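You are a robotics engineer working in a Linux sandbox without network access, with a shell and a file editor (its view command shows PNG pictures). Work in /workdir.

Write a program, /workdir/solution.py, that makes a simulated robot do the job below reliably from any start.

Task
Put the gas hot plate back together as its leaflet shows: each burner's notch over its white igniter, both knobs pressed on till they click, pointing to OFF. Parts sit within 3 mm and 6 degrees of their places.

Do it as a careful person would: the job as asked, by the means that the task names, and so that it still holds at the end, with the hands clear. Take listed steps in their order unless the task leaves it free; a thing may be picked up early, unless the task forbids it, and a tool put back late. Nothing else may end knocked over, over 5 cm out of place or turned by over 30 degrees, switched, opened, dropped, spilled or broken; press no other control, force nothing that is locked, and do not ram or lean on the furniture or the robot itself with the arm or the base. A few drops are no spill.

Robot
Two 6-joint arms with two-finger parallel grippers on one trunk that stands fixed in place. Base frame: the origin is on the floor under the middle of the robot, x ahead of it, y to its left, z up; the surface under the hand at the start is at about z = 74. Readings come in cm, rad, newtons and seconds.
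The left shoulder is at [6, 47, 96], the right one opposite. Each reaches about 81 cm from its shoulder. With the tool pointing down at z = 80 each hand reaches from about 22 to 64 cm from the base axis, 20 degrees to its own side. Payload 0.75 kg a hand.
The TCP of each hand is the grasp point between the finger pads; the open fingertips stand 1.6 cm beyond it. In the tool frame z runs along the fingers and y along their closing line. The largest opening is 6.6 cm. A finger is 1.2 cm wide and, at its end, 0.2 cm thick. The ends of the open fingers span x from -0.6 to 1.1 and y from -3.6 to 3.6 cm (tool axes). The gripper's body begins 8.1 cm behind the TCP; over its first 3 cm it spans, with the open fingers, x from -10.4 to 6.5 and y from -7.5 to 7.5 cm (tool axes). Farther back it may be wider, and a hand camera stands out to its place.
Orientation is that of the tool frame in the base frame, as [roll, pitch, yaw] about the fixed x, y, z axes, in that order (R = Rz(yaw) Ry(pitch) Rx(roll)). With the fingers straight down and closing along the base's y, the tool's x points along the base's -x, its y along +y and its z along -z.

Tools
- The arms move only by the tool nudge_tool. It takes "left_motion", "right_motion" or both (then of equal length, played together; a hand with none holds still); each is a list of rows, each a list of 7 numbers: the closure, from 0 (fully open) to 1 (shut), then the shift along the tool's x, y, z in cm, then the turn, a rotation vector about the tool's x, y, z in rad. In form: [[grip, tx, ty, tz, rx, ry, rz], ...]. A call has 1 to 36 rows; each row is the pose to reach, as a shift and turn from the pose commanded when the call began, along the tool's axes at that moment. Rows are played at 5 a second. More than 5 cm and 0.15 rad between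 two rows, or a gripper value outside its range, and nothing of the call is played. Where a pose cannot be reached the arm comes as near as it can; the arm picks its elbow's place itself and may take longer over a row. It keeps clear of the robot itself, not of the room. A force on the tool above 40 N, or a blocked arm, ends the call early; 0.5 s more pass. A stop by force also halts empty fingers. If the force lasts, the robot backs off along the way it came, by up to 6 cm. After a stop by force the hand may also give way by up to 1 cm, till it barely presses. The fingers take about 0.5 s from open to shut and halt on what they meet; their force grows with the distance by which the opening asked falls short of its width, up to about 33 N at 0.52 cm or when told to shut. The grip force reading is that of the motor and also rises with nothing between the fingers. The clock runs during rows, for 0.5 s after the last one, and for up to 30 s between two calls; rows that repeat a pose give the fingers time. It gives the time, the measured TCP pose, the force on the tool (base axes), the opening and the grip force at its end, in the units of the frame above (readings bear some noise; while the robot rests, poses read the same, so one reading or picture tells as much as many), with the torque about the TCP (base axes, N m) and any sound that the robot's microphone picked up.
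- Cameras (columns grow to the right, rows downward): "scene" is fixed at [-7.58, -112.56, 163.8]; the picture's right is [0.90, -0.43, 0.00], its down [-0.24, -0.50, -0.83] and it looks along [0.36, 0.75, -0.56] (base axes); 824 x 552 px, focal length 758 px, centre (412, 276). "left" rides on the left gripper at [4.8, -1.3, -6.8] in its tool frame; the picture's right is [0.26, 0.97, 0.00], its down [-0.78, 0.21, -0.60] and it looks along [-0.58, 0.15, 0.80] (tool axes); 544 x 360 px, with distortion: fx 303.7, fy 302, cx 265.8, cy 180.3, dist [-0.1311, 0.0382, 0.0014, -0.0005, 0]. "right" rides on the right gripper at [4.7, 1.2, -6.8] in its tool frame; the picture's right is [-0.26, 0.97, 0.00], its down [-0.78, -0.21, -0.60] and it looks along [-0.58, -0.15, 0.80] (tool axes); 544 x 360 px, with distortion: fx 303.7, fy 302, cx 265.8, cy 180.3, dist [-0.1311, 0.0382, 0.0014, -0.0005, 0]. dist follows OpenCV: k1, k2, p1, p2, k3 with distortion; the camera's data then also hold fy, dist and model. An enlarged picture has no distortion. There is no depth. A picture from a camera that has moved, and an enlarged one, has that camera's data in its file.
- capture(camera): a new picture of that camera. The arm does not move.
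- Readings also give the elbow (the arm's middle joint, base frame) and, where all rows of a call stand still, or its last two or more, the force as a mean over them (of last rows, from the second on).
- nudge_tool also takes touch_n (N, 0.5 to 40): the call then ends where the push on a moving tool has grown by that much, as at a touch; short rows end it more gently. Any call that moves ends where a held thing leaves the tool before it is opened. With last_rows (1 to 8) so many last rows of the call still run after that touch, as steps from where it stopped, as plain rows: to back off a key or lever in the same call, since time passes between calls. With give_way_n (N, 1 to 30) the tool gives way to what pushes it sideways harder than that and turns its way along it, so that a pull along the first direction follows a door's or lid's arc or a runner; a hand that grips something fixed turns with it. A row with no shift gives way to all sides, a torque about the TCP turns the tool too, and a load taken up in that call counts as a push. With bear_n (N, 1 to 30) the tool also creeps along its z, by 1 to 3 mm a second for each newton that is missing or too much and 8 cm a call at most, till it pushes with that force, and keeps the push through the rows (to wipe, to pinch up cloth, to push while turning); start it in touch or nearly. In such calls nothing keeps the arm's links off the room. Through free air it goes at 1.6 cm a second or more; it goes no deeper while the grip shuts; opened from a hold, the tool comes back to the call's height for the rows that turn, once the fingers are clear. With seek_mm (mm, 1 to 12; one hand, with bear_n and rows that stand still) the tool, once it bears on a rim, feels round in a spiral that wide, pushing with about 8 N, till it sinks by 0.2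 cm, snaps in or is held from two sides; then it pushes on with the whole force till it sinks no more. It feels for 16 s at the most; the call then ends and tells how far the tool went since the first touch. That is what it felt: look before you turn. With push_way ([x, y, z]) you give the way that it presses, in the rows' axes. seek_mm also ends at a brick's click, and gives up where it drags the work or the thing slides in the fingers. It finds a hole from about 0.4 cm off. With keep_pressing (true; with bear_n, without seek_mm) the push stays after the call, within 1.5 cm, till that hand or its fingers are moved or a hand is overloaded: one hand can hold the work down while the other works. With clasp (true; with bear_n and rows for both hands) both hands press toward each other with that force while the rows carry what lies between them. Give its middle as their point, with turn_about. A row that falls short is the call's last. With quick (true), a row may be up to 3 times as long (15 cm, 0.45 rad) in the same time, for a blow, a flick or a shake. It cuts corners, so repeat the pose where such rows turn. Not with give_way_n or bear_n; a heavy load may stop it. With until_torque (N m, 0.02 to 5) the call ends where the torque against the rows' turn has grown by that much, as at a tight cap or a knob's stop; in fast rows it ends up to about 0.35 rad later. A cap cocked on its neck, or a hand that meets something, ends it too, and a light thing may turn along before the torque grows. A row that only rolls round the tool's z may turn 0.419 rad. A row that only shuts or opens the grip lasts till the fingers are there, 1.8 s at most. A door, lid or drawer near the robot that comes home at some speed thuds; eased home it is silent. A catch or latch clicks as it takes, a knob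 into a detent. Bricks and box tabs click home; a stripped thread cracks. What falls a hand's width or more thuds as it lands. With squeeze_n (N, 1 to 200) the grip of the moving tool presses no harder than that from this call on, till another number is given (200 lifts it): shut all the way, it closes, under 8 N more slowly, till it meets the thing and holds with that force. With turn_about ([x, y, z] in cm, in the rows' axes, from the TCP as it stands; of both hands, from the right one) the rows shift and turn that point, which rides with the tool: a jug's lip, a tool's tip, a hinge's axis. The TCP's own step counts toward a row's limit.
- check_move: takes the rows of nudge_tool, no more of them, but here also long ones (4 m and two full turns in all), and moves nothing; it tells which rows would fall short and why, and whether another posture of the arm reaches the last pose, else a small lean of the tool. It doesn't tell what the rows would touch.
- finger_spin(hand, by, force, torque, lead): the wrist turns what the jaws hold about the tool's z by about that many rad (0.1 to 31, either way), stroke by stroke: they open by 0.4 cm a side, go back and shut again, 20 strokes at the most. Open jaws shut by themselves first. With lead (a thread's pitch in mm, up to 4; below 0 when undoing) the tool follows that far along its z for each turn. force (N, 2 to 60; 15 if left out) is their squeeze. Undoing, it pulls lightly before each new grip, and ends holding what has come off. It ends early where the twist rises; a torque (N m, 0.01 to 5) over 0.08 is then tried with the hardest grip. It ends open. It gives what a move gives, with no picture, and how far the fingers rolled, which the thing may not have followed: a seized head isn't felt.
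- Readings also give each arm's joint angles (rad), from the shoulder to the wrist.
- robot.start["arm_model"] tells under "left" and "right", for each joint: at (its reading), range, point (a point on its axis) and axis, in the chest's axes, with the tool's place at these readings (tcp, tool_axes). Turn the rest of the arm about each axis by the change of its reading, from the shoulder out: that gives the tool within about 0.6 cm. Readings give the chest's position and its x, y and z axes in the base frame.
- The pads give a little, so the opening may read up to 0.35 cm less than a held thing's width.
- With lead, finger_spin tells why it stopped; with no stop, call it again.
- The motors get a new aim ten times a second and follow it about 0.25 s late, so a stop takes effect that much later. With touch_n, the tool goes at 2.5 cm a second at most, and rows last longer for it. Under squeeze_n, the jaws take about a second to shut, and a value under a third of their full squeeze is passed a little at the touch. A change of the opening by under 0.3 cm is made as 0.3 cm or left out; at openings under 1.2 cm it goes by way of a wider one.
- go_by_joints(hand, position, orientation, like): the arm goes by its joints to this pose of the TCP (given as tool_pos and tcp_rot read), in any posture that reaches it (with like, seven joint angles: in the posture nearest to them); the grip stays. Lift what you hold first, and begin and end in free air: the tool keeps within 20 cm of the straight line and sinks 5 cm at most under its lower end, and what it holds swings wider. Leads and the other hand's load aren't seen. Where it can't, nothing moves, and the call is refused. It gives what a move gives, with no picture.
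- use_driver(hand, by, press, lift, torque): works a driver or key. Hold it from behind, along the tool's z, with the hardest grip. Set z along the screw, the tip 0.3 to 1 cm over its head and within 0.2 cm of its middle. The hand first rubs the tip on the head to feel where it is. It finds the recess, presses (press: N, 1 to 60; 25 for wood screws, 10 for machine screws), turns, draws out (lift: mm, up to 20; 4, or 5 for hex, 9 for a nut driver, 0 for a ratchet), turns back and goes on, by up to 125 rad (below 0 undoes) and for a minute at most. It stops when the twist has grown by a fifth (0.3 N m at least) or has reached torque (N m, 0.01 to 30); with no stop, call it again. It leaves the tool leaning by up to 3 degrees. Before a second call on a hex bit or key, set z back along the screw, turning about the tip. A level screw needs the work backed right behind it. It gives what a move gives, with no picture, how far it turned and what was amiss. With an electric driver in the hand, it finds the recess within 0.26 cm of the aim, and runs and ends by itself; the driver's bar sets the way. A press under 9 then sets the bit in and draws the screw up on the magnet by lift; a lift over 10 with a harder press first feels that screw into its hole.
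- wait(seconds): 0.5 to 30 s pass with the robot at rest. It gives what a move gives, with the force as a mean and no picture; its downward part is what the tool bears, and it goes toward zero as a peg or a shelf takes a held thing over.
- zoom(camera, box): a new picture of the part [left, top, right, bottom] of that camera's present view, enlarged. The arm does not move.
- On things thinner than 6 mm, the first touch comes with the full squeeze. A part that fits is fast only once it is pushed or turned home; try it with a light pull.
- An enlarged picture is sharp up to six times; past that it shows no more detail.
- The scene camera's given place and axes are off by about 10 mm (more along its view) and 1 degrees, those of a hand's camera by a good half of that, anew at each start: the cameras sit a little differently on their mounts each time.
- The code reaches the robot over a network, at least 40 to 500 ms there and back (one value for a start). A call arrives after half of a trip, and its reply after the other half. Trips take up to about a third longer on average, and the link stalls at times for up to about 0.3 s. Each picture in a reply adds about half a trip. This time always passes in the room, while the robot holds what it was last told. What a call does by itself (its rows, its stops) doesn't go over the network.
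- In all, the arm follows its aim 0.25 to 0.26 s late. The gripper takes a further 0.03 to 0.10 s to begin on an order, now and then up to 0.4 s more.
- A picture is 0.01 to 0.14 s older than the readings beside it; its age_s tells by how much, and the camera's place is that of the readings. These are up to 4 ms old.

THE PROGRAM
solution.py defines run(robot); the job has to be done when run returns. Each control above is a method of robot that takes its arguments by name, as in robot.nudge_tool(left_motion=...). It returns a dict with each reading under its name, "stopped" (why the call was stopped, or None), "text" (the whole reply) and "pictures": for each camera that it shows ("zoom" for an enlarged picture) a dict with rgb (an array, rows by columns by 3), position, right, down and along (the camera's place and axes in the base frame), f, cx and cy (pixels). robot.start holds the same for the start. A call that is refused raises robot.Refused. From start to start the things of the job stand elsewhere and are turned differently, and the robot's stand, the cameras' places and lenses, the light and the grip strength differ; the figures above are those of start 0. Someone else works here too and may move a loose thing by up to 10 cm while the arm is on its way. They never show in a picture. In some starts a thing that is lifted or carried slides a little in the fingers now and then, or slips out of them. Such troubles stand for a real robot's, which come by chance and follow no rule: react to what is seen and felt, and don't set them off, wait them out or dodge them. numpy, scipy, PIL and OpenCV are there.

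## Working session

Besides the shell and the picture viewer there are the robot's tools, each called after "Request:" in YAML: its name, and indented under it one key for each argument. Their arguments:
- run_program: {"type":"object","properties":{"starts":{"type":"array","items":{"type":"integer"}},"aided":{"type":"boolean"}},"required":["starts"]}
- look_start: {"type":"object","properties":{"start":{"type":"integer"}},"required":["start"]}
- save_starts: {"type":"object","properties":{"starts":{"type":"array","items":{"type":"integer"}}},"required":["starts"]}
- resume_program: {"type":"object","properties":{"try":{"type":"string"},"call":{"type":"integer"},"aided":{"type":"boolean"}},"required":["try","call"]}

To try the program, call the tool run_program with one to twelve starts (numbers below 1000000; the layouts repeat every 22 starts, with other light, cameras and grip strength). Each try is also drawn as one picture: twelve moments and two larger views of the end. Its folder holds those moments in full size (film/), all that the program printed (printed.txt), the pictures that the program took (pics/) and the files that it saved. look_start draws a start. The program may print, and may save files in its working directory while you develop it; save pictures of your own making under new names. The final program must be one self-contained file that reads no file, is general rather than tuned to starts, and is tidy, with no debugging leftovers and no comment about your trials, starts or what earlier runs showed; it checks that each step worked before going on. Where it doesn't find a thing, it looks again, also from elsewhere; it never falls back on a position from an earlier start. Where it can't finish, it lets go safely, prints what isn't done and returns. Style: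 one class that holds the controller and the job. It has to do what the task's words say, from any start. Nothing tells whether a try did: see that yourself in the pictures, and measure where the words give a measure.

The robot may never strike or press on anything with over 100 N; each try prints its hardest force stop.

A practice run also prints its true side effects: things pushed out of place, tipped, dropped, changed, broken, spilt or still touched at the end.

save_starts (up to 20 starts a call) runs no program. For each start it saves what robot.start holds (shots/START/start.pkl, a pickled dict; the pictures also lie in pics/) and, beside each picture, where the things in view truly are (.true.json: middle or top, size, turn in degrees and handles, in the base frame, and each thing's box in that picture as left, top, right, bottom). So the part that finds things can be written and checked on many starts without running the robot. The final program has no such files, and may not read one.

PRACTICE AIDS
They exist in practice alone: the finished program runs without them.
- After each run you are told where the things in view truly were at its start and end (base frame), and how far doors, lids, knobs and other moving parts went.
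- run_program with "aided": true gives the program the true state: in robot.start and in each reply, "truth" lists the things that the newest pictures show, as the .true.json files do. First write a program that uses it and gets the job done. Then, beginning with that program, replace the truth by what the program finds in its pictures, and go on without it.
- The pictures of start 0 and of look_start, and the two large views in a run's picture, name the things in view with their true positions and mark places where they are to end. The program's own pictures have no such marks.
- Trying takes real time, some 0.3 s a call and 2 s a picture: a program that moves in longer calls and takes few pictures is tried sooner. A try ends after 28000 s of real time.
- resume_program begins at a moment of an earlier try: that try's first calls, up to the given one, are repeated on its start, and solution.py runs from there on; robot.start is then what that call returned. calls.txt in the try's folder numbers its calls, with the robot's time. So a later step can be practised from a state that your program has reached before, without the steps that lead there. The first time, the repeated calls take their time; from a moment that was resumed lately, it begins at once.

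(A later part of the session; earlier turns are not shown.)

```bash
cd /workdir; sed -n 302,640p src/e_job.py
```

```text
        extra = []
        for some in np.array_split(tools[good], good.sum() // 3000 + 1):
            points = apply(some, hull)
            cells, level = cells_of(points), points[..., Z] - margins
            tight, wide = ((level - heights[cells]).min(-1) for heights in room)
            extra.append(np.where(tight < 0, np.inf, np.clip(-2 * wide, 0, 2)))
        costs[good] += np.concatenate(extra)
        return costs

    def viewpoints(self, arm, point, distance):
        """Tool poses that aim the camera at a point from so far, their costs and their directions from it."""
        tools = hand_pose(*grid(DEG * np.arange(0, 360, 15), DEG * np.arange(-10, 61, 10)))
        sights = apply(tools @ arm.mount, np.array([[0, -0.15 * distance, distance]]))[:, 0]
        tools[:, :3, 3] = point - sights
        heights = self.flying_heights()
        costs = self.tool_costs(arm, tools, FULL_OPENING, (heights, heights))
        return tools, costs, unit((tools @ arm.mount)[:, :3, 3] - point)

    def look_from_above(self, point, distance, count=1, radius=None):
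        """Pictures of a point by the empty hand that gets there best: from above, then from the side.

        Near the table's edge the camera keeps to the robot's side, so that the dark floor isn't behind the point.
        """
        choices = [(arm, *self.viewpoints(arm, point, distance)) for arm in self.arms if not arm.part]
        arm, tools, costs, sights = min(choices, key=lambda choice: (
            choice[2] + 8 * (1 - choice[3][:, Z])).min() + 0.3 * choice[0].parked)
        costs = costs + 4 * np.maximum(sights[:, X], 0) * (point[X] < self.board[X, 3] - 0.8 * BOARD_HALF[X])
        first = (costs + 8 * (1 - sights[:, Z])).argmin()
        second = (costs + 6 * np.abs(norm(sights - sights[first], axis=1) - 0.6)).argmin()
        views = []
        for index in [first, second][:count]:
            if np.isfinite(costs[index]):
                self.travel(arm, tools[index])
                views.append(self.look(arm, point, radius) if radius else self.look(arm))
        return views

    # ------------------------------------------------------------ the hot plate, and calibration on it

    def find_hot_plate(self, riders=()):
        """Looks over the table with either hand until the plate shows; gives its pose."""
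        top = TABLE_Z + BOARD_THICKNESS + PLATE_HEIGHT
        for x, y, heading in ((34, 14, 165), (38, 30, 180), (30, 4, 200), (40, 18, 130), (26, 20, 180)):
            for arm in self.arms:
                if not arm.part:
                    self.travel(arm, shift(x, -arm.side * y, 106) @ hand_pose(-arm.side * heading * DEG, 0))
                    found = find_plate(self.look(arm), top, riders)
                    if found.score > 0.65 and found.count > 200:
                        return shift(*found.pose[:3, 3]) @ turn(Z, yaw_of(found.pose))
        raise Trouble("the hot plate was not found")

    def find_mount(self, arm, images):
        arm.mount, score = fit_mount(arm.side, arm.lens, np.mean(images, 0))
        log("mount", arm.name, to_vector(inv(MOUNT[arm.side]) @ arm.mount).round(3), round(score, 2)) #DBG

    def sight_plate(self, arm):
        """The plate as the camera sees it from many postures of the arm."""
        seats = apply(self.plate, np.array([[x, y, 0] for x in (KNOB_X, BURNER_X) for y in (SEAT_Y, -SEAT_Y)]))
        seats = seats[np.argsort(norm(seats - shoulder(arm.side), axis=1))]
        postures = []
        for point, distance in ((seats[0], 30), (seats[1], 24), (seats[2], 27), (seats[:2].mean(0), 21)):
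            tools, costs, _ = self.viewpoints(arm, point, distance)
            postures += list(self.solve(arm, tools[(costs < 4) & (tools[:, Z, 3] > self.plate[Z, 3] + 9)]))
        chosen = [min(postures, key=lambda joints: abs(joints[5]))]
        while len(chosen) < 9:
            spread = norm((np.array(postures)[:, None] - chosen) * [4, 4, 2, 1.5, 1.5, 0.5], axis=2).min(1)
            chosen.append(postures[spread.argmax()])
        views, sightings = [], []
        for joints in sorted(chosen, key=lambda joints: joints[5]):
            self.travel(arm, self.tool_at(arm, joints))
            views.append(self.look(arm))
        self.find_mount(arm, [view.image for view in views])
        for view in views:
            view.pose = self.tool_at(arm, view.joints) @ arm.mount
            view.free = free_of_fingers(view.image.shape, view.lens, arm.mount, FULL_OPENING)
            found = fit(PLATE, slide_onto_edges(PLATE, self.plate, view, 60), [view],
                        [3, 3, 3, 0.1, 0.1, 0.1], (1.5, 1.2, *WIDE))
            if found.score < 0.6:
                found = find_plate(view, self.plate[Z, 3])
            log("   plate view", round(found.score, 2), found.count, to_vector(inv(self.plate) @ found.pose).round(2)) #DBG
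            if found.score > 0.6 and found.count > 120:
                sightings.append((view, inv(view.pose) @ found.pose, found.certainty))
        return sightings

    def calibrate(self):
        """Learns the plate's pose, each arm's joint offsets and each camera's place on its hand."""
        for _ in range(3):
            self.plate = self.find_hot_plate()
            self.board = self.board_under_plate()
            sightings = [self.sight_plate(arm) for arm in sorted(self.arms, key=lambda arm: arm.parked)]
            if min(map(len, sightings)) >= 5 and self.adjust(sum(sightings, [])) > 0.85:
                return
        raise Trouble("the arms could not be calibrated on the hot plate")

    def board_under_plate(self):
        """Where to look for the board: the plate stands toward its back."""
        return shift(-6.5, 0, -PLATE_HEIGHT) @ shift(*self.plate[:3, 3])

    def adjust(self, sightings):
        """Sets the plate's pose and the arms' errors to explain the sightings; gives the share explained."""
        plate, mounts = self.plate, [arm.mount for arm in self.arms]
        doubt = np.r_[5, 5, 5, 1, np.tile([0.03] * 6 + [0.25] * 3 + [0.03] * 3 + [0.004] * 3, 2)]
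        noise = np.diag(np.square([0.04] * 3 + [0.002] * 3))
        weights = [inv(np.linalg.cholesky(inv(certainty + np.eye(6)) + noise)) for _, _, certainty in sightings]

        def misfit(scaled):
            values = scaled * doubt
            self.plate = plate @ shift(*values[:3]) @ turn(Z, values[3])
            for arm, mount, own in zip(self.arms, mounts, values[4:].reshape(2, -1)):
                arm.offsets, arm.base, arm.mount = own[:6], own[6:9], from_vector(own[9:]) @ mount
            errors = [weight @ to_vector(inv(self.tool_at(view.arm, view.joints) @ view.arm.mount @ seen) @ self.plate)
                      for (view, seen, _), weight in zip(sightings, weights)]
            return np.concatenate([*errors, scaled])

        result = least_squares(misfit, np.zeros(len(doubt)), max_nfev=8)
        result = least_squares(misfit, result.x, loss="cauchy", f_scale=2.5, max_nfev=12)
        errors = misfit(result.x)[:-len(doubt)].reshape(-1, 6)
        log("calibrated", self.plate[:3, 3].round(2), round(yaw_of(self.plate) / DEG, 2), "rms", errors.std(0).round(2), len(errors)) #DBG
        for arm in self.arms: log("  ", (arm.offsets / DEG).round(2), arm.base.round(2)) #DBG
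        return np.mean(norm(errors, axis=1) < 8)

    def plate_in(self, views):
        """The plate as these views show it, which takes out what is left of the arm's errors; None if it has moved."""
        for reaches in (NARROW, WIDE):
            found = fit(PLATE, self.plate, views, [0.1] * 3 + [0.002] * 3, reaches, self.scenery())
            log(f"      plate {found.score:.2f} {found.count}", to_vector(inv(self.plate) @ found.pose).round(3)) #DBG
            if found.score > 0.45 or found.total < 80:
                return found.pose if found.count > 40 else self.plate
        return None

    def follow_plate(self):
        """Finds the plate again; what lies on it has gone along with it."""
        riders = [part for part in self.parts if part.pose[Z, 3] > self.plate[Z, 3] - 1 and not self.is_held(part)]

        def move_to(pose):
            pose = shift(*pose[:2, 3], self.plate[Z, 3]) @ turn(Z, yaw_of(pose))
            for part in riders:
                part.pose = pose @ inv(self.plate) @ part.pose
            self.plate = pose

        move_to(self.find_hot_plate([(part.kind.shape, inv(self.plate) @ part.pose) for part in riders]))
        points = apply(self.plate, np.array([[-3, SEAT_Y, 0], [-3, -SEAT_Y, 0]]))
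        views = [view for point in points for view in self.look_from_above(point, 24)]
        move_to(fit(PLATE, self.plate, views, [1, 1, 0.02, 1e-4, 1e-4, 0.05], WIDE, self.scenery()).pose)
        log("   FOLLOWED plate", self.plate[:3, 3].round(2), yaw_of(self.plate) / DEG) #DBG

    # ------------------------------------------------------------ measuring the parts

    def scenery(self, without=None):
        """Shapes that can hide or lie behind another."""
        things = [(part.kind.shape, part.pose) for part in self.parts if part is not without]
        return things if without is None else things + [(PLATE, self.plate)]

    def refit(self, part, views, guesses, doubt, pivot=np.eye(4)):
        """Fits a part from guesses (pose, reaches, bar); tells whether it was seen.

        A guess is only tried while no fit has reached its bar. Seen along its axis a part looks
        much alike at two tilts, so a fit that tips it must be clearly better.
        """
        near = [thing for thing in self.scenery(part) if norm((thing[1] - part.pose)[:3, 3]) < 32]

        def better(best, pose, reaches, margin=0.0):
            found = fit(part.kind.shape, pose, views, doubt, reaches, near, pivot)
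            found.score *= min(found.count / 20, 1)
            found.merit = found.score - 0.9 * min(tilt_of(inv(part.pose) @ found.pose), 0.2)
            return found if found.merit > best.merit + margin else best

        best = Record(merit=-1)
        tried = 0 #DBG
        for pose, reaches, bar in guesses:
            if best.merit < bar:
                best = better(best, pose, reaches)
                tried += 1 #DBG
        if part.kind.turns == 1:
            best = better(best, face_mark(part.kind, best.pose, views, 12 * DEG), NARROW, 0.03)
        self.dump(part, views, doubt, pivot, near, best) #DBG
        if best.score > SEEN:
            spin = yaw_of(inv(best.pose) @ part.pose) if part.kind.turns > 4 else 0
            part.pose = best.pose @ turn(Z, spin)
        self.show(views[-1], part, f"{part.kind.name} {best.score:.2f} {best.count} n{tried}") #DBG
        return best.score > SEEN

    def track(self, part, view, doubt):
        slid = slide_onto_edges(part.kind.shape, part.pose, view, 60)
        guesses = [(part.pose, NARROW, CLEAR), (part.pose, WIDE, CLEAR), (slid, WIDE, CLEAR)]
        return self.refit(part, [view], guesses, doubt)

    def study(self, part):
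        """Looks closely at a part from two sides; gives the views, or None if it isn't there."""
        kind = part.kind
        views = self.look_from_above(middle_of(part), 17 + kind.radius, 2, kind.radius + 2)
        guesses = [(part.pose, WIDE, 1), *((pose, WIDE, bar - 0.15) for pose, bar in lying_poses(kind, part.pose))]
        if not views or not self.refit(part, views, guesses, [1, 1, 1, 0.3, 0.3, 0.3]):
            return None
        if kind.turns == 1:
            part.pose = face_mark(kind, part.pose, views)
        level = tilt_of(part.pose) < (2 if kind is GRATE else 8) * DEG
        if level:
            part.pose = shift(*part.pose[:3, 3]) @ turn(Z, yaw_of(part.pose))
        doubt = [0.3, 0.3, 0.3, *[0.002 if level else 0.1] * 2, 0.1]
        return views if self.refit(part, views, [(part.pose, NARROW, CLEAR)], doubt) else None

    def measure_held(self, arm, view):
        """Learns how the part lies in the fingers."""
        part, tool, pivot = arm.part, self.tool(arm), arm.planned @ PAD

        def swung(*angles):
            return tool @ PAD @ from_vector(arm.slip + [0, 0, 0, *angles]) @ inv(pivot)

        part.pose = swung(0, 0, 0)
        guesses = [(part.pose, NARROW, CLEAR), *[(swung(0, 0, spin), WIDE, CLEAR) for spin in (0, 0.15, -0.15)]]
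        guesses += [(swung(*tip, 0), WIDE, SEEN) for tip in ((0, 0.2), (0, -0.2), (0.2, 0), (-0.2, 0))]
        doubt = np.array([0.2, 0.04, 0.2, 0.02, 0.025, 0.06])
        if not any(self.refit(part, [view], guesses, scale * doubt, pivot) for scale in (1, 3)):
            raise Trouble(f"the {part.kind.name} has slipped")
        arm.grasp = inv(part.pose) @ tool
        slip = to_vector(inv(PAD) @ inv(arm.grasp) @ pivot) * [1, 0, 1, 1, 1, 1]
        log(f"      held width {arm.width}", to_vector(inv(PAD) @ inv(arm.grasp) @ pivot).round(3)) #DBG
        if norm((slip - arm.slip) * [1, 1, 1, 4, 4, 4]) > 0.3:
            arm.slip = slip

    def is_near(self, seat):
        return norm((self.plate @ seat.pose - seat.part.pose)[:3, 3]) < 3

    def is_seated(self, seat, views):
        """Whether the part, as just measured in these views, sits in its place."""
        kind, part = seat.kind, seat.part
        if not self.is_near(seat) or (plate := self.plate_in(views)) is None:
            return False
        error = inv(plate @ seat.pose) @ part.pose
        period = 2 * np.pi / kind.turns
        yaw = 0 if kind.turns > 4 else (yaw_of(error) + period / 2) % period - period / 2
        log(f"      seat error", error[:3, 3].round(2), f"tilt {tilt_of(error) / DEG:.1f} yaw {yaw / DEG:.1f}") #DBG
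        return (norm(error[:2, 3]) < 0.24 and abs(error[Z, 3]) < 0.22 and tilt_of(error) < 3.5 * DEG
                and abs(yaw) < 4.8 * DEG and (kind is not KNOB or part.clicked))

    # ------------------------------------------------------------ searching

    def ground(self):
        """Map of the height at which a loose part would lie."""
        return np.maximum(self.board[Z, 3], heights_of(PLATE_BODY, self.plate, 23))

    def around_board(self, margin=4):
        return beyond_board(self.board, MAP_POINTS) < margin

    def survey(self, area, distance=31):
        """Pictures that between them show the area of the map."""
        views, unseen, ground = [], area.astype(np.float32), self.ground()
        for _ in range(12):
            if unseen.sum() < 0.02 * area.sum():
                break
            cell = np.unravel_index((cv2.blur(unseen, (81, 101)) * cv2.blur(unseen, (9, 9))).argmax(), unseen.shape)
            point = np.array([MAP_X[cell], MAP_Y[cell], ground[cell]])
            unseen[distance_from(shift(*point)) < 6] = 0
            for view in self.look_from_above(point, distance):
                views.append(view)
                unseen[from_above(view, ground, self.plate)[1] & (distance_from(view.pose) < 22)] = 0
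        self.dump_survey(views) #DBG
        return views

    def take_stock(self):
        """Finds the board and the parts on it."""
        self.board = self.board_under_plate()
        for distance in (31, 27):
            views = self.survey(self.around_board() & (self.ground() < self.plate[Z, 3] - 1), distance)
            board = find_board(views, self.plate)
            if board is not None:
                self.board = board
                return self.add_missing_parts(views, self.around_board())
        raise Trouble("the board was not found")

    def search(self, area, distance):
        self.add_missing_parts(self.survey(area & on_table(self.board, MAP_POINTS), distance), area)

    def is_missing(self, kind):
        return sum(part.kind is kind for part in self.parts) < sum(seat.kind is kind for seat in self.seats)

    def may_be(self, kind, pose):
        """Whether a part of this kind is missing, and no known part explains what shows at the pose."""
        def rivals(part):
            small = max(part.kind.radius, kind.radius) < PAN.radius
            alike = part.kind.material == kind.material or part.pose[Z, 3] < self.plate[Z, 3] - 1
            return (part.kind is kind or small and alike) and norm((part.pose - pose)[:2, 3]) < kind.radius

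        return self.is_missing(kind) and not any(map(rivals, self.parts))

    def spots_in(self, views, area, kind):
        """Where in the area the views suggest a missing part of this kind, best first."""
        ground = self.ground()
        colours = mosaic(views, ground + 0.65 * kind.height, self.plate, self.board)
        spots = likely_spots(kind, colours, self.plate, area & on_table(self.board, MAP_POINTS))
        return [(kind, shift(0, 0, ground[cells_of(spot[:3, 3])]) @ spot) for spot in spots if self.may_be(kind, spot)]

    def add_parts(self, spots, views):
        """Adds the parts whose shapes fit the views at these spots."""
        others = [(PLATE, self.plate), *self.scenery()]
        fits = [(kind, recognise(kind, spot, 1.5 if spot[Z, 3] > self.board[Z, 3] + 1 else 0.25, views, others))
                for kind, spot in spots]
        for kind, found in sorted(fits, key=lambda pair: -pair[1].score):
            if found.score > 0.62 and self.may_be(kind, found.pose):
                self.parts.append(Record(kind=kind, pose=found.pose, clicked=False))
                log(f"   found {kind.name} {found.score:.2f}", found.pose[:3, 3].round(1), f"tilt {tilt_of(found.pose) / DEG:.0f} yaw {yaw_of(found.pose) / DEG:.0f}") #DBG

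    def add_missing_parts(self, views, area):
        """Adds the parts that the views show; a likely spot that they leave in doubt gets a closer look."""
        spots = [spot for kind in filter(self.is_missing, KINDS) for spot in self.spots_in(views, area, kind)[:5]]
        self.add_parts(spots, views)
        for kind, spot in spots:
            if self.may_be(kind, spot):
                log("   closer look", kind.name, spot[:3, 3]) #DBG
                views = self.look_from_above(spot[:3, 3], 20 + kind.radius)
                self.dump_survey(views) #DBG
                self.add_parts([(kind, spot), *self.spots_in(views, distance_from(spot) < 6, kind)[:1]], views)

    # ------------------------------------------------------------ planning

    def turned_seats(self, seat):
        return self.plate @ seat.pose @ turn(Z, np.arange(seat.kind.turns) * 2 * np.pi / seat.kind.turns)

    def free_spots(self, part):
        """Poses on the board where the part can be laid down."""
        kind = part.kind
        yaws = [0] if kind.turns > 4 else np.arange(12) * 30 * DEG / kind.turns
        x, y, yaw = grid(np.arange(-16, 17, 2), np.arange(-42, 43, 2.5), yaws)
        spots = self.board @ shift(x, y, 0) @ turn(Z, yaw)
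        points = apply(spots, kind.shape.edges[::len(kind.shape.edges) // 120, :3])
        clear = widen(self.terrain(part), 1.25)[cells_of(points)] < self.board[Z, 3] + 0.1
        return spots[(clear & (beyond_board(self.board, points) < -0.4)).all(1)]

    def seat_costs(self, arm, seat, hands, opening, room):
        """Tool poses that seat a part held by each of the grasps, level or a little tipped, and their costs."""
        tips = np.reshape(seat.kind.tips, (-1, 1, 1))
        tools = (shift(0, 0, seat.kind.radius * tips) @ self.turned_seats(seat)[:, None] @ hands
                 @ PAD @ turn(Y, tips) @ inv(PAD))
        costs = self.tool_costs(arm, tools, opening, room, 2 * (seat.kind is GRATE)) + 12 * tips
        return tools.reshape(-1, len(hands), 4, 4), costs.reshape(-1, len(hands))

    def take_costs(self, arm, seat, grip, room):
        """Cost of each grasp of a grip on the seat's part as it lies; those like a failed one cost more."""
        part = seat.part
```

```bash
cd /workdir; cat src/a_geometry.py src/b_shapes.py
```

```text
"""Puts the gas hot plate together: knobs, drip pans, burners, caps and grates.

Lengths are in cm and angles in rad; poses are 4 x 4 matrices. Things are measured by fitting
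the outlines of simple solid models to the pictures of the hand cameras.
"""
import pickle, sys #DBG
import re
from contextlib import suppress
from itertools import product
from types import SimpleNamespace as Record

import cv2
import numpy as np
from numpy.linalg import inv, norm
from scipy.ndimage import gaussian_filter1d, maximum_filter1d
from scipy.optimize import least_squares
from scipy.spatial.transform import Rotation

X, Y, Z = range(3)
DEG = np.pi / 180


# ---------------------------------------------------------------- poses

def turn(axis, angle):
    """Rotation(s) about a coordinate axis."""
    angle = np.asarray(angle, float)
    i, j = (axis + 1) % 3, (axis + 2) % 3
    pose = np.zeros(angle.shape + (4, 4))
    pose[..., axis, axis] = pose[..., 3, 3] = 1
    pose[..., i, i] = pose[..., j, j] = np.cos(angle)
    pose[..., j, i], pose[..., i, j] = np.sin(angle), -np.sin(angle)
    return pose


def shift(x, y, z):
    """Translation(s)."""
    offset = np.stack(np.broadcast_arrays(x, y, z), -1)
    pose = np.tile(np.eye(4), offset.shape[:-1] + (1, 1))
    pose[..., :3, 3] = offset
    return pose


def from_vector(vector):
    """Pose from a translation followed by a rotation vector."""
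    pose = shift(*vector[:3])
    pose[:3, :3] = Rotation.from_rotvec(vector[3:]).as_matrix()
    return pose


def to_vector(pose):
    return np.concatenate([pose[..., :3, 3], Rotation.from_matrix(pose[..., :3, :3]).as_rotvec()], -1)


def apply(pose, points):
    return points @ np.swapaxes(pose[..., :3, :3], -1, -2) + pose[..., None, :3, 3]


def unit(vectors):
    return vectors / (norm(vectors, axis=-1, keepdims=True) + 1e-12)


def tilt_of(pose):
    return np.arccos(np.clip(pose[2, 2], -1, 1))


def yaw_of(pose):
    return np.arctan2(pose[1, 0] - pose[0, 1], pose[0, 0] + pose[1, 1])


def grid(*axes):
    """All combinations of the given values, as one flat array for each axis."""
    return [a.ravel() for a in np.meshgrid(*axes, indexing="ij")]


def ring(radius, z, count):
    angle = (np.arange(count) + 0.5) * 2 * np.pi / count
    return np.c_[radius * np.cos(angle), radius * np.sin(angle), np.full(count, z)]


# ---------------------------------------------------------------- the robot's build

LEFT, RIGHT = -1, 1
UPPER_ARM, ELBOW_SET, FOREARM, HAND = np.hypot(30, 6), np.arctan2(6, 30), 30.0, 20.0
JOINT_LOW = np.array([-3.054, -1.815, ELBOW_SET, -3.054, 0.0, -3.054])
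JOINT_HIGH = np.array([3.054, 1.221, 2.6, 3.054, 2.199, 3.054])
FULL_OPENING = 6.59
PAD_X, TIP_Z = 0.4, 1.6
SAG, FRICTION = DEG * np.array([[0, 1.6, 0.7, 0, -0.3, 0], [0.15, 1.2, 0.35, 0.2, 0.1, 0.2]])
HEAVY_SAG = DEG * np.array([0, 0.9, 0.2, 0, 0, 0])
LIFTING_LEVER = 45.6
PLATFORM_X, PLATFORM_Z = 19.0, 85.5
MOUNT = {LEFT: from_vector([4.77, -1.27, -6.83, -0.544, -0.419, 1.265]),
         RIGHT: from_vector([4.77, 1.27, -6.83, -0.449, -0.582, 1.760])}


def shoulder(side):
    return np.array([6.0, -47.0 * side, 96.0])


def forward(side, joints):
    """Tool pose(s) for the six joint angles."""
    waist, lift, elbow, roll, pitch, spin = np.moveaxis(joints, -1, 0)
    return (shift(*shoulder(side)) @ turn(Z, side * waist) @ turn(Y, lift) @ shift(6, 0, 30)
            @ turn(Y, elbow) @ shift(0, 0, FOREARM)
            @ turn(Z, side * roll) @ turn(Y, pitch) @ turn(Z, side * spin) @ shift(0, 0, HAND))


def inverse(side, pose):
    """Joint angles for tool pose(s); out of reach, the elbow comes out straight."""
    wrist = pose[..., :3, 3] - HAND * pose[..., :3, 2] - shoulder(side)
    span = np.clip(norm(wrist, axis=-1), 5, UPPER_ARM + FOREARM - 1e-9)
    bend = np.pi - np.arccos((UPPER_ARM ** 2 + FOREARM ** 2 - span ** 2) / (2 * UPPER_ARM * FOREARM))
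    waist = np.arctan2(wrist[..., 1], wrist[..., 0])
    lift = (np.arctan2(norm(wrist[..., :2], axis=-1), wrist[..., 2]) - ELBOW_SET
            - np.arctan2(FOREARM * np.sin(bend), UPPER_ARM + FOREARM * np.cos(bend)))
    rest = turn(Y, -(lift + bend + ELBOW_SET)) @ turn(Z, -waist) @ pose
    return np.stack([side * waist, lift, bend + ELBOW_SET,
                     side * np.arctan2(rest[..., 1, 2], rest[..., 0, 2]),
                     np.arccos(np.clip(rest[..., 2, 2], -1, 1)),
                     side * np.arctan2(rest[..., 2, 1], -rest[..., 2, 0])], -1)


def strain(joints):
    """Cost of a posture: it grows near the joints' limits and is infinite too close to them."""
    room = np.minimum(joints - JOINT_LOW, JOINT_HIGH - joints) - [0.1, 0.06, 0.35, 0.1, 0.25, 0.07]
    cost = (np.exp(-np.abs(room) / [0.1, 0.1, 0.22, 0.1, 0.15, 0.06]) * [1, 2, 5, 1, 2, 1]).sum(-1)
    return np.where((room > 0).all(-1), cost, np.inf)


def too_far_to_lift(joints):
    """Whether the arm's weight lies so far out that the shoulder can hold a heavy part but not raise it."""
    _, lift, elbow, roll, pitch, _ = np.moveaxis(joints, -1, 0)
    upper_arm, forearm = np.sin(lift + ELBOW_SET), np.sin(lift + elbow)
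    hand = forearm * np.cos(pitch) + np.cos(lift + elbow) * np.cos(roll) * np.sin(pitch)
    return UPPER_ARM * upper_arm + 0.62 * FOREARM * forearm + 0.29 * HAND * hand > LIFTING_LEVER


def hand_pose(heading, lean):
    """Fingers down and leaning toward the heading, which is also the camera's side."""
    return turn(Z, heading) @ turn(Y, -np.asarray(lean)) @ turn(X, np.pi)


def finger_points(opening, sign, lengths):
    """Points on the four long edges of a finger, at these lengths behind its tip."""
    return np.array([[x + widening * back, sign * (opening / 2 + y + slope * back), 1.44 - back]
                     for back in lengths
                     for x, widening in ((0.913, 0.198), (-0.084, -0.353))
                     for y, slope in ((0.0, 0.096), (0.163, 0.442))])


def hand_hull(side, opening):
    """Points on the hand (tool frame) and the room to keep under each."""
    tips = [finger_points(opening, sign, [1.44 - TIP_Z, 0.7]) for sign in (1, -1)]
    body = [finger_points(opening, sign, [1.6, 2.6, 3.6, 4.6]) for sign in (1, -1)]
    body += [np.c_[tuple(grid(*block))] for block in (
        ([-2.5, 0, 2.6], np.outer([1, -1], opening / 2 + np.array([1, 2.5, 4])), [-3.5, -6]),
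        ([-2.5, 2.5], np.linspace(-7.5, 7.5, 7), [-8.1, -11]),
        ([-3, 3], [-3, 3], [-15, -20]),
        ([3.5, 6.5], 1.3 * side + np.array([-2, 0, 2]), [-5.8, -9]),
        ([-5, -7.5], [-2.3, 0, 2.3], [-8.1]),
        ([-10.4], [-2.3, 0, 2.3], [-9.4]),
        ([-11.2], [-2.3, 0, 2.3], [-11.7]))]
    tips, body = np.vstack(tips), np.vstack(body)
    return np.vstack([tips, body]), np.r_[np.full(len(tips), 0.05), np.full(len(body), 0.6)]


# ---------------------------------------------------------------- solid models

GROUND, RED, BLACK, STEEL, BRASS, WHITE, MIRROR, HOLE, WOOD = range(9)


def contrast_table():
    """For two materials, the mix of red, green and blue in which the first is the brighter."""
    table = np.zeros((9, 9, 3))
    for first, second, mix in (
            (RED, GROUND, (0.8, -1.3, 0)), (RED, BLACK, (1, -0.4, 0)), (RED, STEEL, (0.6, -0.7, -0.5)),
            (RED, WHITE, (0, -0.5, -0.5)), (RED, BRASS, (0.5, -1.5, 1)),
            (BLACK, GROUND, (-0.4, -0.4, -0.2)), (BLACK, STEEL, (-0.4, -0.4, -0.2)),
            (BLACK, BRASS, (-0.8, -0.4, 0)), (BLACK, WHITE, (-0.3, -0.3, -0.3)),
            (BRASS, GROUND, (0.3, 0.3, -1.3)), (BRASS, HOLE, (0.5, 0.3, -1.3)), (BRASS, STEEL, (0.5, 0.2, -1)),
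            (STEEL, GROUND, (-1, 0, 1.4)), (STEEL, MIRROR, (-1, 0, 1.4))):
        table[first, second], table[second, first] = mix, np.negative(mix)
    return table


CONTRAST = contrast_table()


def tube(inner, outer, low, high, material, at=(0, 0), wall=None, rounding=0.0):
    return (*at, inner, outer - rounding, low + rounding, high - rounding,
            material, material if wall is None else wall, rounding)


def block(xs, ys, zs, material, rounding=0.0):
    limits = np.sort([xs, ys, zs]) + [rounding, -rounding]
    return (*limits.ravel(), material, rounding)


def solid(tubes=(), blocks=(), step=0.2, roughness=0.0):
    """A model of upright tubes and blocks, with points along its edges.

    Rounded pieces are kept as their sharp cores; the hull has them at full size.
    """
    tubes, blocks = np.reshape(tubes, (-1, 9)), np.reshape(blocks, (-1, 8))
    edges = []
    for x, y, inner, outer, low, high, _, _, rounding in tubes:
        for radius, z in zip(*grid([r for r in (inner, outer) if r], [low, high] if high - low > 0.05 else [high])):
            points = ring(radius, z, int(np.clip(6.3 * radius / step, 12, 110)))
            edges.append(np.c_[points + [x, y, 0], unit(np.cross([0, 0, 1], points)), np.full(len(points), rounding)])
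    for *limits, _, rounding in blocks:
        limits = np.reshape(limits, (3, 2))
        flat = limits[Z, 1] - limits[Z, 0] < 0.05
        for axis in (X, Y) if flat else (X, Y, Z):
            values = [limits[X], limits[Y], limits[Z, 1:] if flat else limits[Z]]
            count = int(np.clip((limits[axis, 1] - limits[axis, 0]) / step, 1, 40))
            values[axis] = np.linspace(*limits[axis], 2 * count + 1)[1::2]
            points = np.c_[tuple(grid(*values))]
            edges.append(np.c_[points, np.tile([*np.eye(3)[axis], rounding], (len(points), 1))])
    hull = Record(tubes=tubes + tubes[:, -1:] * [0, 0, 0, 1, -1, 1, 0, 0, 0],
                  blocks=blocks + blocks[:, -1:] * [-1, 1, -1, 1, -1, 1, 0, 0])
    return Record(tubes=tubes, blocks=blocks, hull=hull, edges=np.vstack(edges), roughness=roughness)


def cast(shape, eye, rays):
    """How far along each ray from the eye the shape is met, and its material there."""
    rays = np.where(np.abs(rays) < 1e-9, 1e-9, rays)
    dx, dy, dz = rays.T[..., None]
    x, y, inner, outer, low, high, material, wall, _ = shape.tubes.T
    x, y, flat = x - eye[X], y - eye[Y], dx * dx + dy * dy
    middle, aside = (dx * x + dy * y) / flat, (dx * y - dy * x) ** 2 / flat
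    outside, bore = (np.sqrt(np.maximum(r * r - aside, 0) / flat) for r in (outer, inner))
    first, last = np.sort([(low - eye[Z]) / dz, (high - eye[Z]) / dz], axis=0)
    near = np.maximum(first, middle - outside)
    materials = np.where(near > first, wall, material)
    in_bore = np.abs(near - middle) < bore
    near, materials = np.where(in_bore, middle + bore, near), np.where(in_bore, material, materials)
    depths = np.where((near < np.minimum(last, middle + outside)) & (near > 0), near, np.inf)

    near, far = 0, np.inf
    for axis in (X, Y, Z):
        a, b = (shape.blocks[:, 2 * axis + k] - eye[axis] for k in (0, 1))
        a, b = a / rays[:, axis, None], b / rays[:, axis, None]
        near, far = np.maximum(near, np.minimum(a, b)), np.minimum(far, np.maximum(a, b))
    depths = np.hstack([depths, np.where(near < far, near, np.inf)])
    materials = np.hstack([materials, np.broadcast_to(shape.blocks[:, 6], near.shape)])
    nearest = np.arange(len(rays)), depths.argmin(1)
    return depths[nearest], np.where(np.isfinite(depths[nearest]), materials[nearest], GROUND).astype(int)


# The plate's frame lies in the middle of its top, x from the knobs toward the burners.
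PLATE_HEIGHT = 5.6
BURNER_X, KNOB_X, SEAT_Y, FOOT = 2.8, -8.3, 9.5, 6.6
LETTER_STROKES = (
    (-0.50, 0.60, 3.57, 3.85), (-0.50, 0.60, 2.88, 3.16), (-0.06, 0.19, 2.98, 3.72), (-0.50, 0.60, 2.45, 2.73),
    (-0.38, 0.48, -2.57, -2.33), (-0.38, -0.17, -2.99, -2.38),
    (2.56, 3.48, 0.01, 0.25), (3.28, 3.48, -0.46, 0.12), (2.88, 3.09, -0.44, 0.12),
    (2.56, 3.48, -0.78, -0.54), (3.28, 3.48, -1.25, -0.68), (2.88, 3.09, -1.23, -0.68))


def plate_shape():
    tubes, blocks = [], [block((-10.97, 10.97), (-18.97, 18.97), (-4.5, 0), RED, 0.91)]
    for y, peg, igniter in ((SEAT_Y, 1.0, 2.35), (-SEAT_Y, 0.71, 1.75)):
        tubes += [tube(0, 0.79, 0, 0.445, BLACK, (BURNER_X + i, y + j))
                  for i in (FOOT, -FOOT) for j in (FOOT, -FOOT)]
        tubes += [tube(0, 2.865, 0.29, 0.59, STEEL, (BURNER_X, y)),
                  tube(0, 2.95, 0, 0.25, STEEL, (BURNER_X, y)),
                  tube(0, peg, 0.3, 1.55, BRASS, (BURNER_X, y), rounding=0.2),
                  tube(0, 0.2, 0.4, 2.1, WHITE, (BURNER_X - igniter, y), rounding=0.08),
                  tube(0, 0.7, 0.03, 0.05, STEEL, (KNOB_X, y)),
                  tube(0, 0.28, 0, 1.2, BRASS, (KNOB_X, y), rounding=0.08),
                  tube(0.25, 0.485, 0, 0.02, WHITE, (KNOB_X + 3.02, y + 0.815)),
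                  tube(0.23, 0.455, 0, 0.02, WHITE, (KNOB_X + 0.05, y - 3.465))]
        blocks += [block((KNOB_X + x0, KNOB_X + x1), (y + y0, y + y1), (0, 0.02), WHITE)
                   for x0, x1, y0, y1 in LETTER_STROKES]
    return solid(tubes, blocks, 0.25)


PLATE = plate_shape()
PLATE_BODY = solid(blocks=[block((-11, 11), (-19, 19), (-4.5, 0), RED)], step=10)

TABLE_Z, BOARD_THICKNESS, TABLE_BEFORE_BOARD = 74.0, 1.2, 2.5
BOARD_HALF = np.array([17.5, 44.0])
BOARD = solid(blocks=[block(*np.outer(BOARD_HALF, [-1, 1]), (-BOARD_THICKNESS, 0), WOOD)], step=10)


# A part's frame lies in the middle of its underside, x toward a knob's mark or a burner's notch.
def grip(holds, depth, width, opening, cost=0.0, most_lean=46, seats=True):
    """Tool poses at every lean for holds whose y is the closing line; the fingertips go so deep below them."""
    index, lean = grid(np.arange(len(holds)), DEG * np.arange(-20, most_lean + 1, 3))
    beyond = (depth - 0.55 * np.abs(np.sin(lean))) / np.cos(lean)
    hands = holds[index] @ hand_pose(0, lean) @ shift(-PAD_X, 0, beyond - TIP_Z)
    costs = np.broadcast_to(cost, len(holds))[index] + ((lean - 10 * DEG) / (28 * DEG)) ** 2
    return Record(hands=hands, costs=costs, width=width, opening=min(opening, FULL_OPENING),
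                  low=holds[0, Z, 3] - depth, seats=seats)


# Of a kind of part: turns is its symmetry, entry the depth of its seat, tips how far it may go in tipped.
AROUND = DEG * np.arange(0, 360, 5)


def knob_kind():
    shape = solid([tube(0, 1.7, 0, 1.2, BLACK)],
                  [block((-1.65, 1.65), (-0.6, 0.6), (1.2, 2.7), BLACK, 0.3),
                   block((0.29, 1.47), (-0.14, 0.14), (2.69, 2.71), WHITE)], 0.12)
    by_ridge = grip(shift(0, 0, 2.1) @ turn(Z, [0, np.pi]), 0.7, 1.2, 3.0, most_lean=49)
    by_skirt = grip(shift(0, 0, 0.9) @ turn(Z, AROUND[::2]), 0.7, 3.4, 5.0, 2.0, seats=False)
    return Record(name="knob", shape=shape, radius=1.7, height=2.7, turns=1, material=BLACK,
                  seat=shift(KNOB_X, 0, 0.15), entry=1.1, tips=[0], grips=[by_ridge, by_skirt])


def pan_kind():
    shape = solid([tube(5.85, 6.03, 0.2, 1.43, STEEL, wall=MIRROR), tube(3.12, 5.9, 0.1, 0.2, STEEL, wall=MIRROR)],
                  roughness=0.03)
    around, sign = grid(AROUND[::2], [1, -1])
    wall = turn(Z, around) @ shift(5.76, 0, 1.0) @ turn(Y, 14 * DEG) @ turn(Z, sign * np.pi / 2)
    return Record(name="drip pan", shape=shape, radius=6.0, height=1.5, turns=36, material=STEEL,
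                  seat=shift(BURNER_X, 0, 0), entry=2.1, tips=[0], grips=[grip(wall, 0.6, 0.2, 1.6)])


def burner_kind(name, radius, bore):
    shape = solid([tube(0, radius, 0.06, 1.25, BRASS), tube(0, bore, 1.25, 1.26, HOLE),
                   tube(radius - 0.95, radius - 0.07, 1.25, 1.98, BRASS)],
                  [block((radius - 0.79, radius + 0.1), (-0.37, 0.37), (1.98, 1.99), HOLE)], 0.1, 0.05)
    beside_notch = shift(0, 0, 1.3) @ turn(Z, AROUND[np.abs(np.cos(AROUND)) > np.sin(1.15 / radius)])
    return Record(name=name, shape=shape, radius=radius, height=2.0, turns=1, material=BRASS,
                  seat=shift(BURNER_X, 0, 0.6) @ turn(Z, np.pi), entry=1.5, tips=[0, 3 * DEG, 6 * DEG],
                  grips=[grip(beside_notch, 0.8, 2 * radius, 2 * radius + 1.6)])


def cap_kind(name, radius):
    shape = solid([tube(0, radius, 0.5, 1.02, BLACK, rounding=0.08), tube(0, radius - 1.2, 0, 0.5, BLACK)], step=0.15)
    return Record(name=name, shape=shape, radius=radius, height=1.2, turns=24, material=BLACK,
                  seat=shift(BURNER_X, 0, 2.0), entry=0.5, tips=[0, 3 * DEG, 6 * DEG],
                  grips=[grip(shift(0, 0, 0.8) @ turn(Z, AROUND[::2]), 0.6, 2 * radius, 2 * radius + 1.6)])


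def grate_kind():
    tubes = [tube(0, 0.35, 0, 2.1, BLACK, (i, j), rounding=0.15) for i in (FOOT, -FOOT) for j in (FOOT, -FOOT)]
    blocks = []
    for sign in (1, -1):
        for across, along, zs in (((6.2, 7), (-7, 7), (1.97, 2.97)), ((3.4, 7), (-0.35, 0.35), (2.97, 4.17))):
            across = sign * np.array(across)
            blocks += [block(across, along, zs, BLACK, 0.15), block(along, across, zs, BLACK, 0.15)]
    quarter, back = grid(np.arange(4) * np.pi / 2, [0, np.pi])
    by_spoke = grip(turn(Z, quarter) @ shift(0, 5.2, 4.1) @ turn(Z, back), 0.85, 3.6, 5.2, most_lean=55)
    quarter, along, back = grid(np.arange(4) * np.pi / 2, [-3.8, 3.8], [0, np.pi])
    by_frame = grip(turn(Z, quarter) @ shift(along, FOOT, 2.6) @ turn(Z, back), 0.95, 0.8, 2.4, 25.0)
    return Record(name="grate", shape=solid(tubes, blocks, 0.35), radius=9.9, height=4.2, turns=4, material=BLACK,
                  seat=shift(BURNER_X, 0, 0), entry=0.8, tips=[0], grips=[by_spoke, by_frame])


KNOB, PAN, GRATE = knob_kind(), pan_kind(), grate_kind()
LARGE_BURNER, SMALL_BURNER = burner_kind("large burner", 2.8, 1.125), burner_kind("small burner", 2.2, 0.83)
LARGE_CAP, SMALL_CAP = cap_kind("large cap", 2.9), cap_kind("small cap", 2.3)

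KINDS = (GRATE, PAN, LARGE_BURNER, SMALL_BURNER, LARGE_CAP, SMALL_CAP, KNOB)

# The leaflet's steps in their order, each with the y of its seat on the plate.
STEPS = ((KNOB, SEAT_Y), (KNOB, -SEAT_Y), (PAN, SEAT_Y), (PAN, -SEAT_Y),
         (LARGE_BURNER, SEAT_Y), (SMALL_BURNER, -SEAT_Y), (LARGE_CAP, SEAT_Y), (SMALL_CAP, -SEAT_Y),
         (GRATE, SEAT_Y), (GRATE, -SEAT_Y))
```

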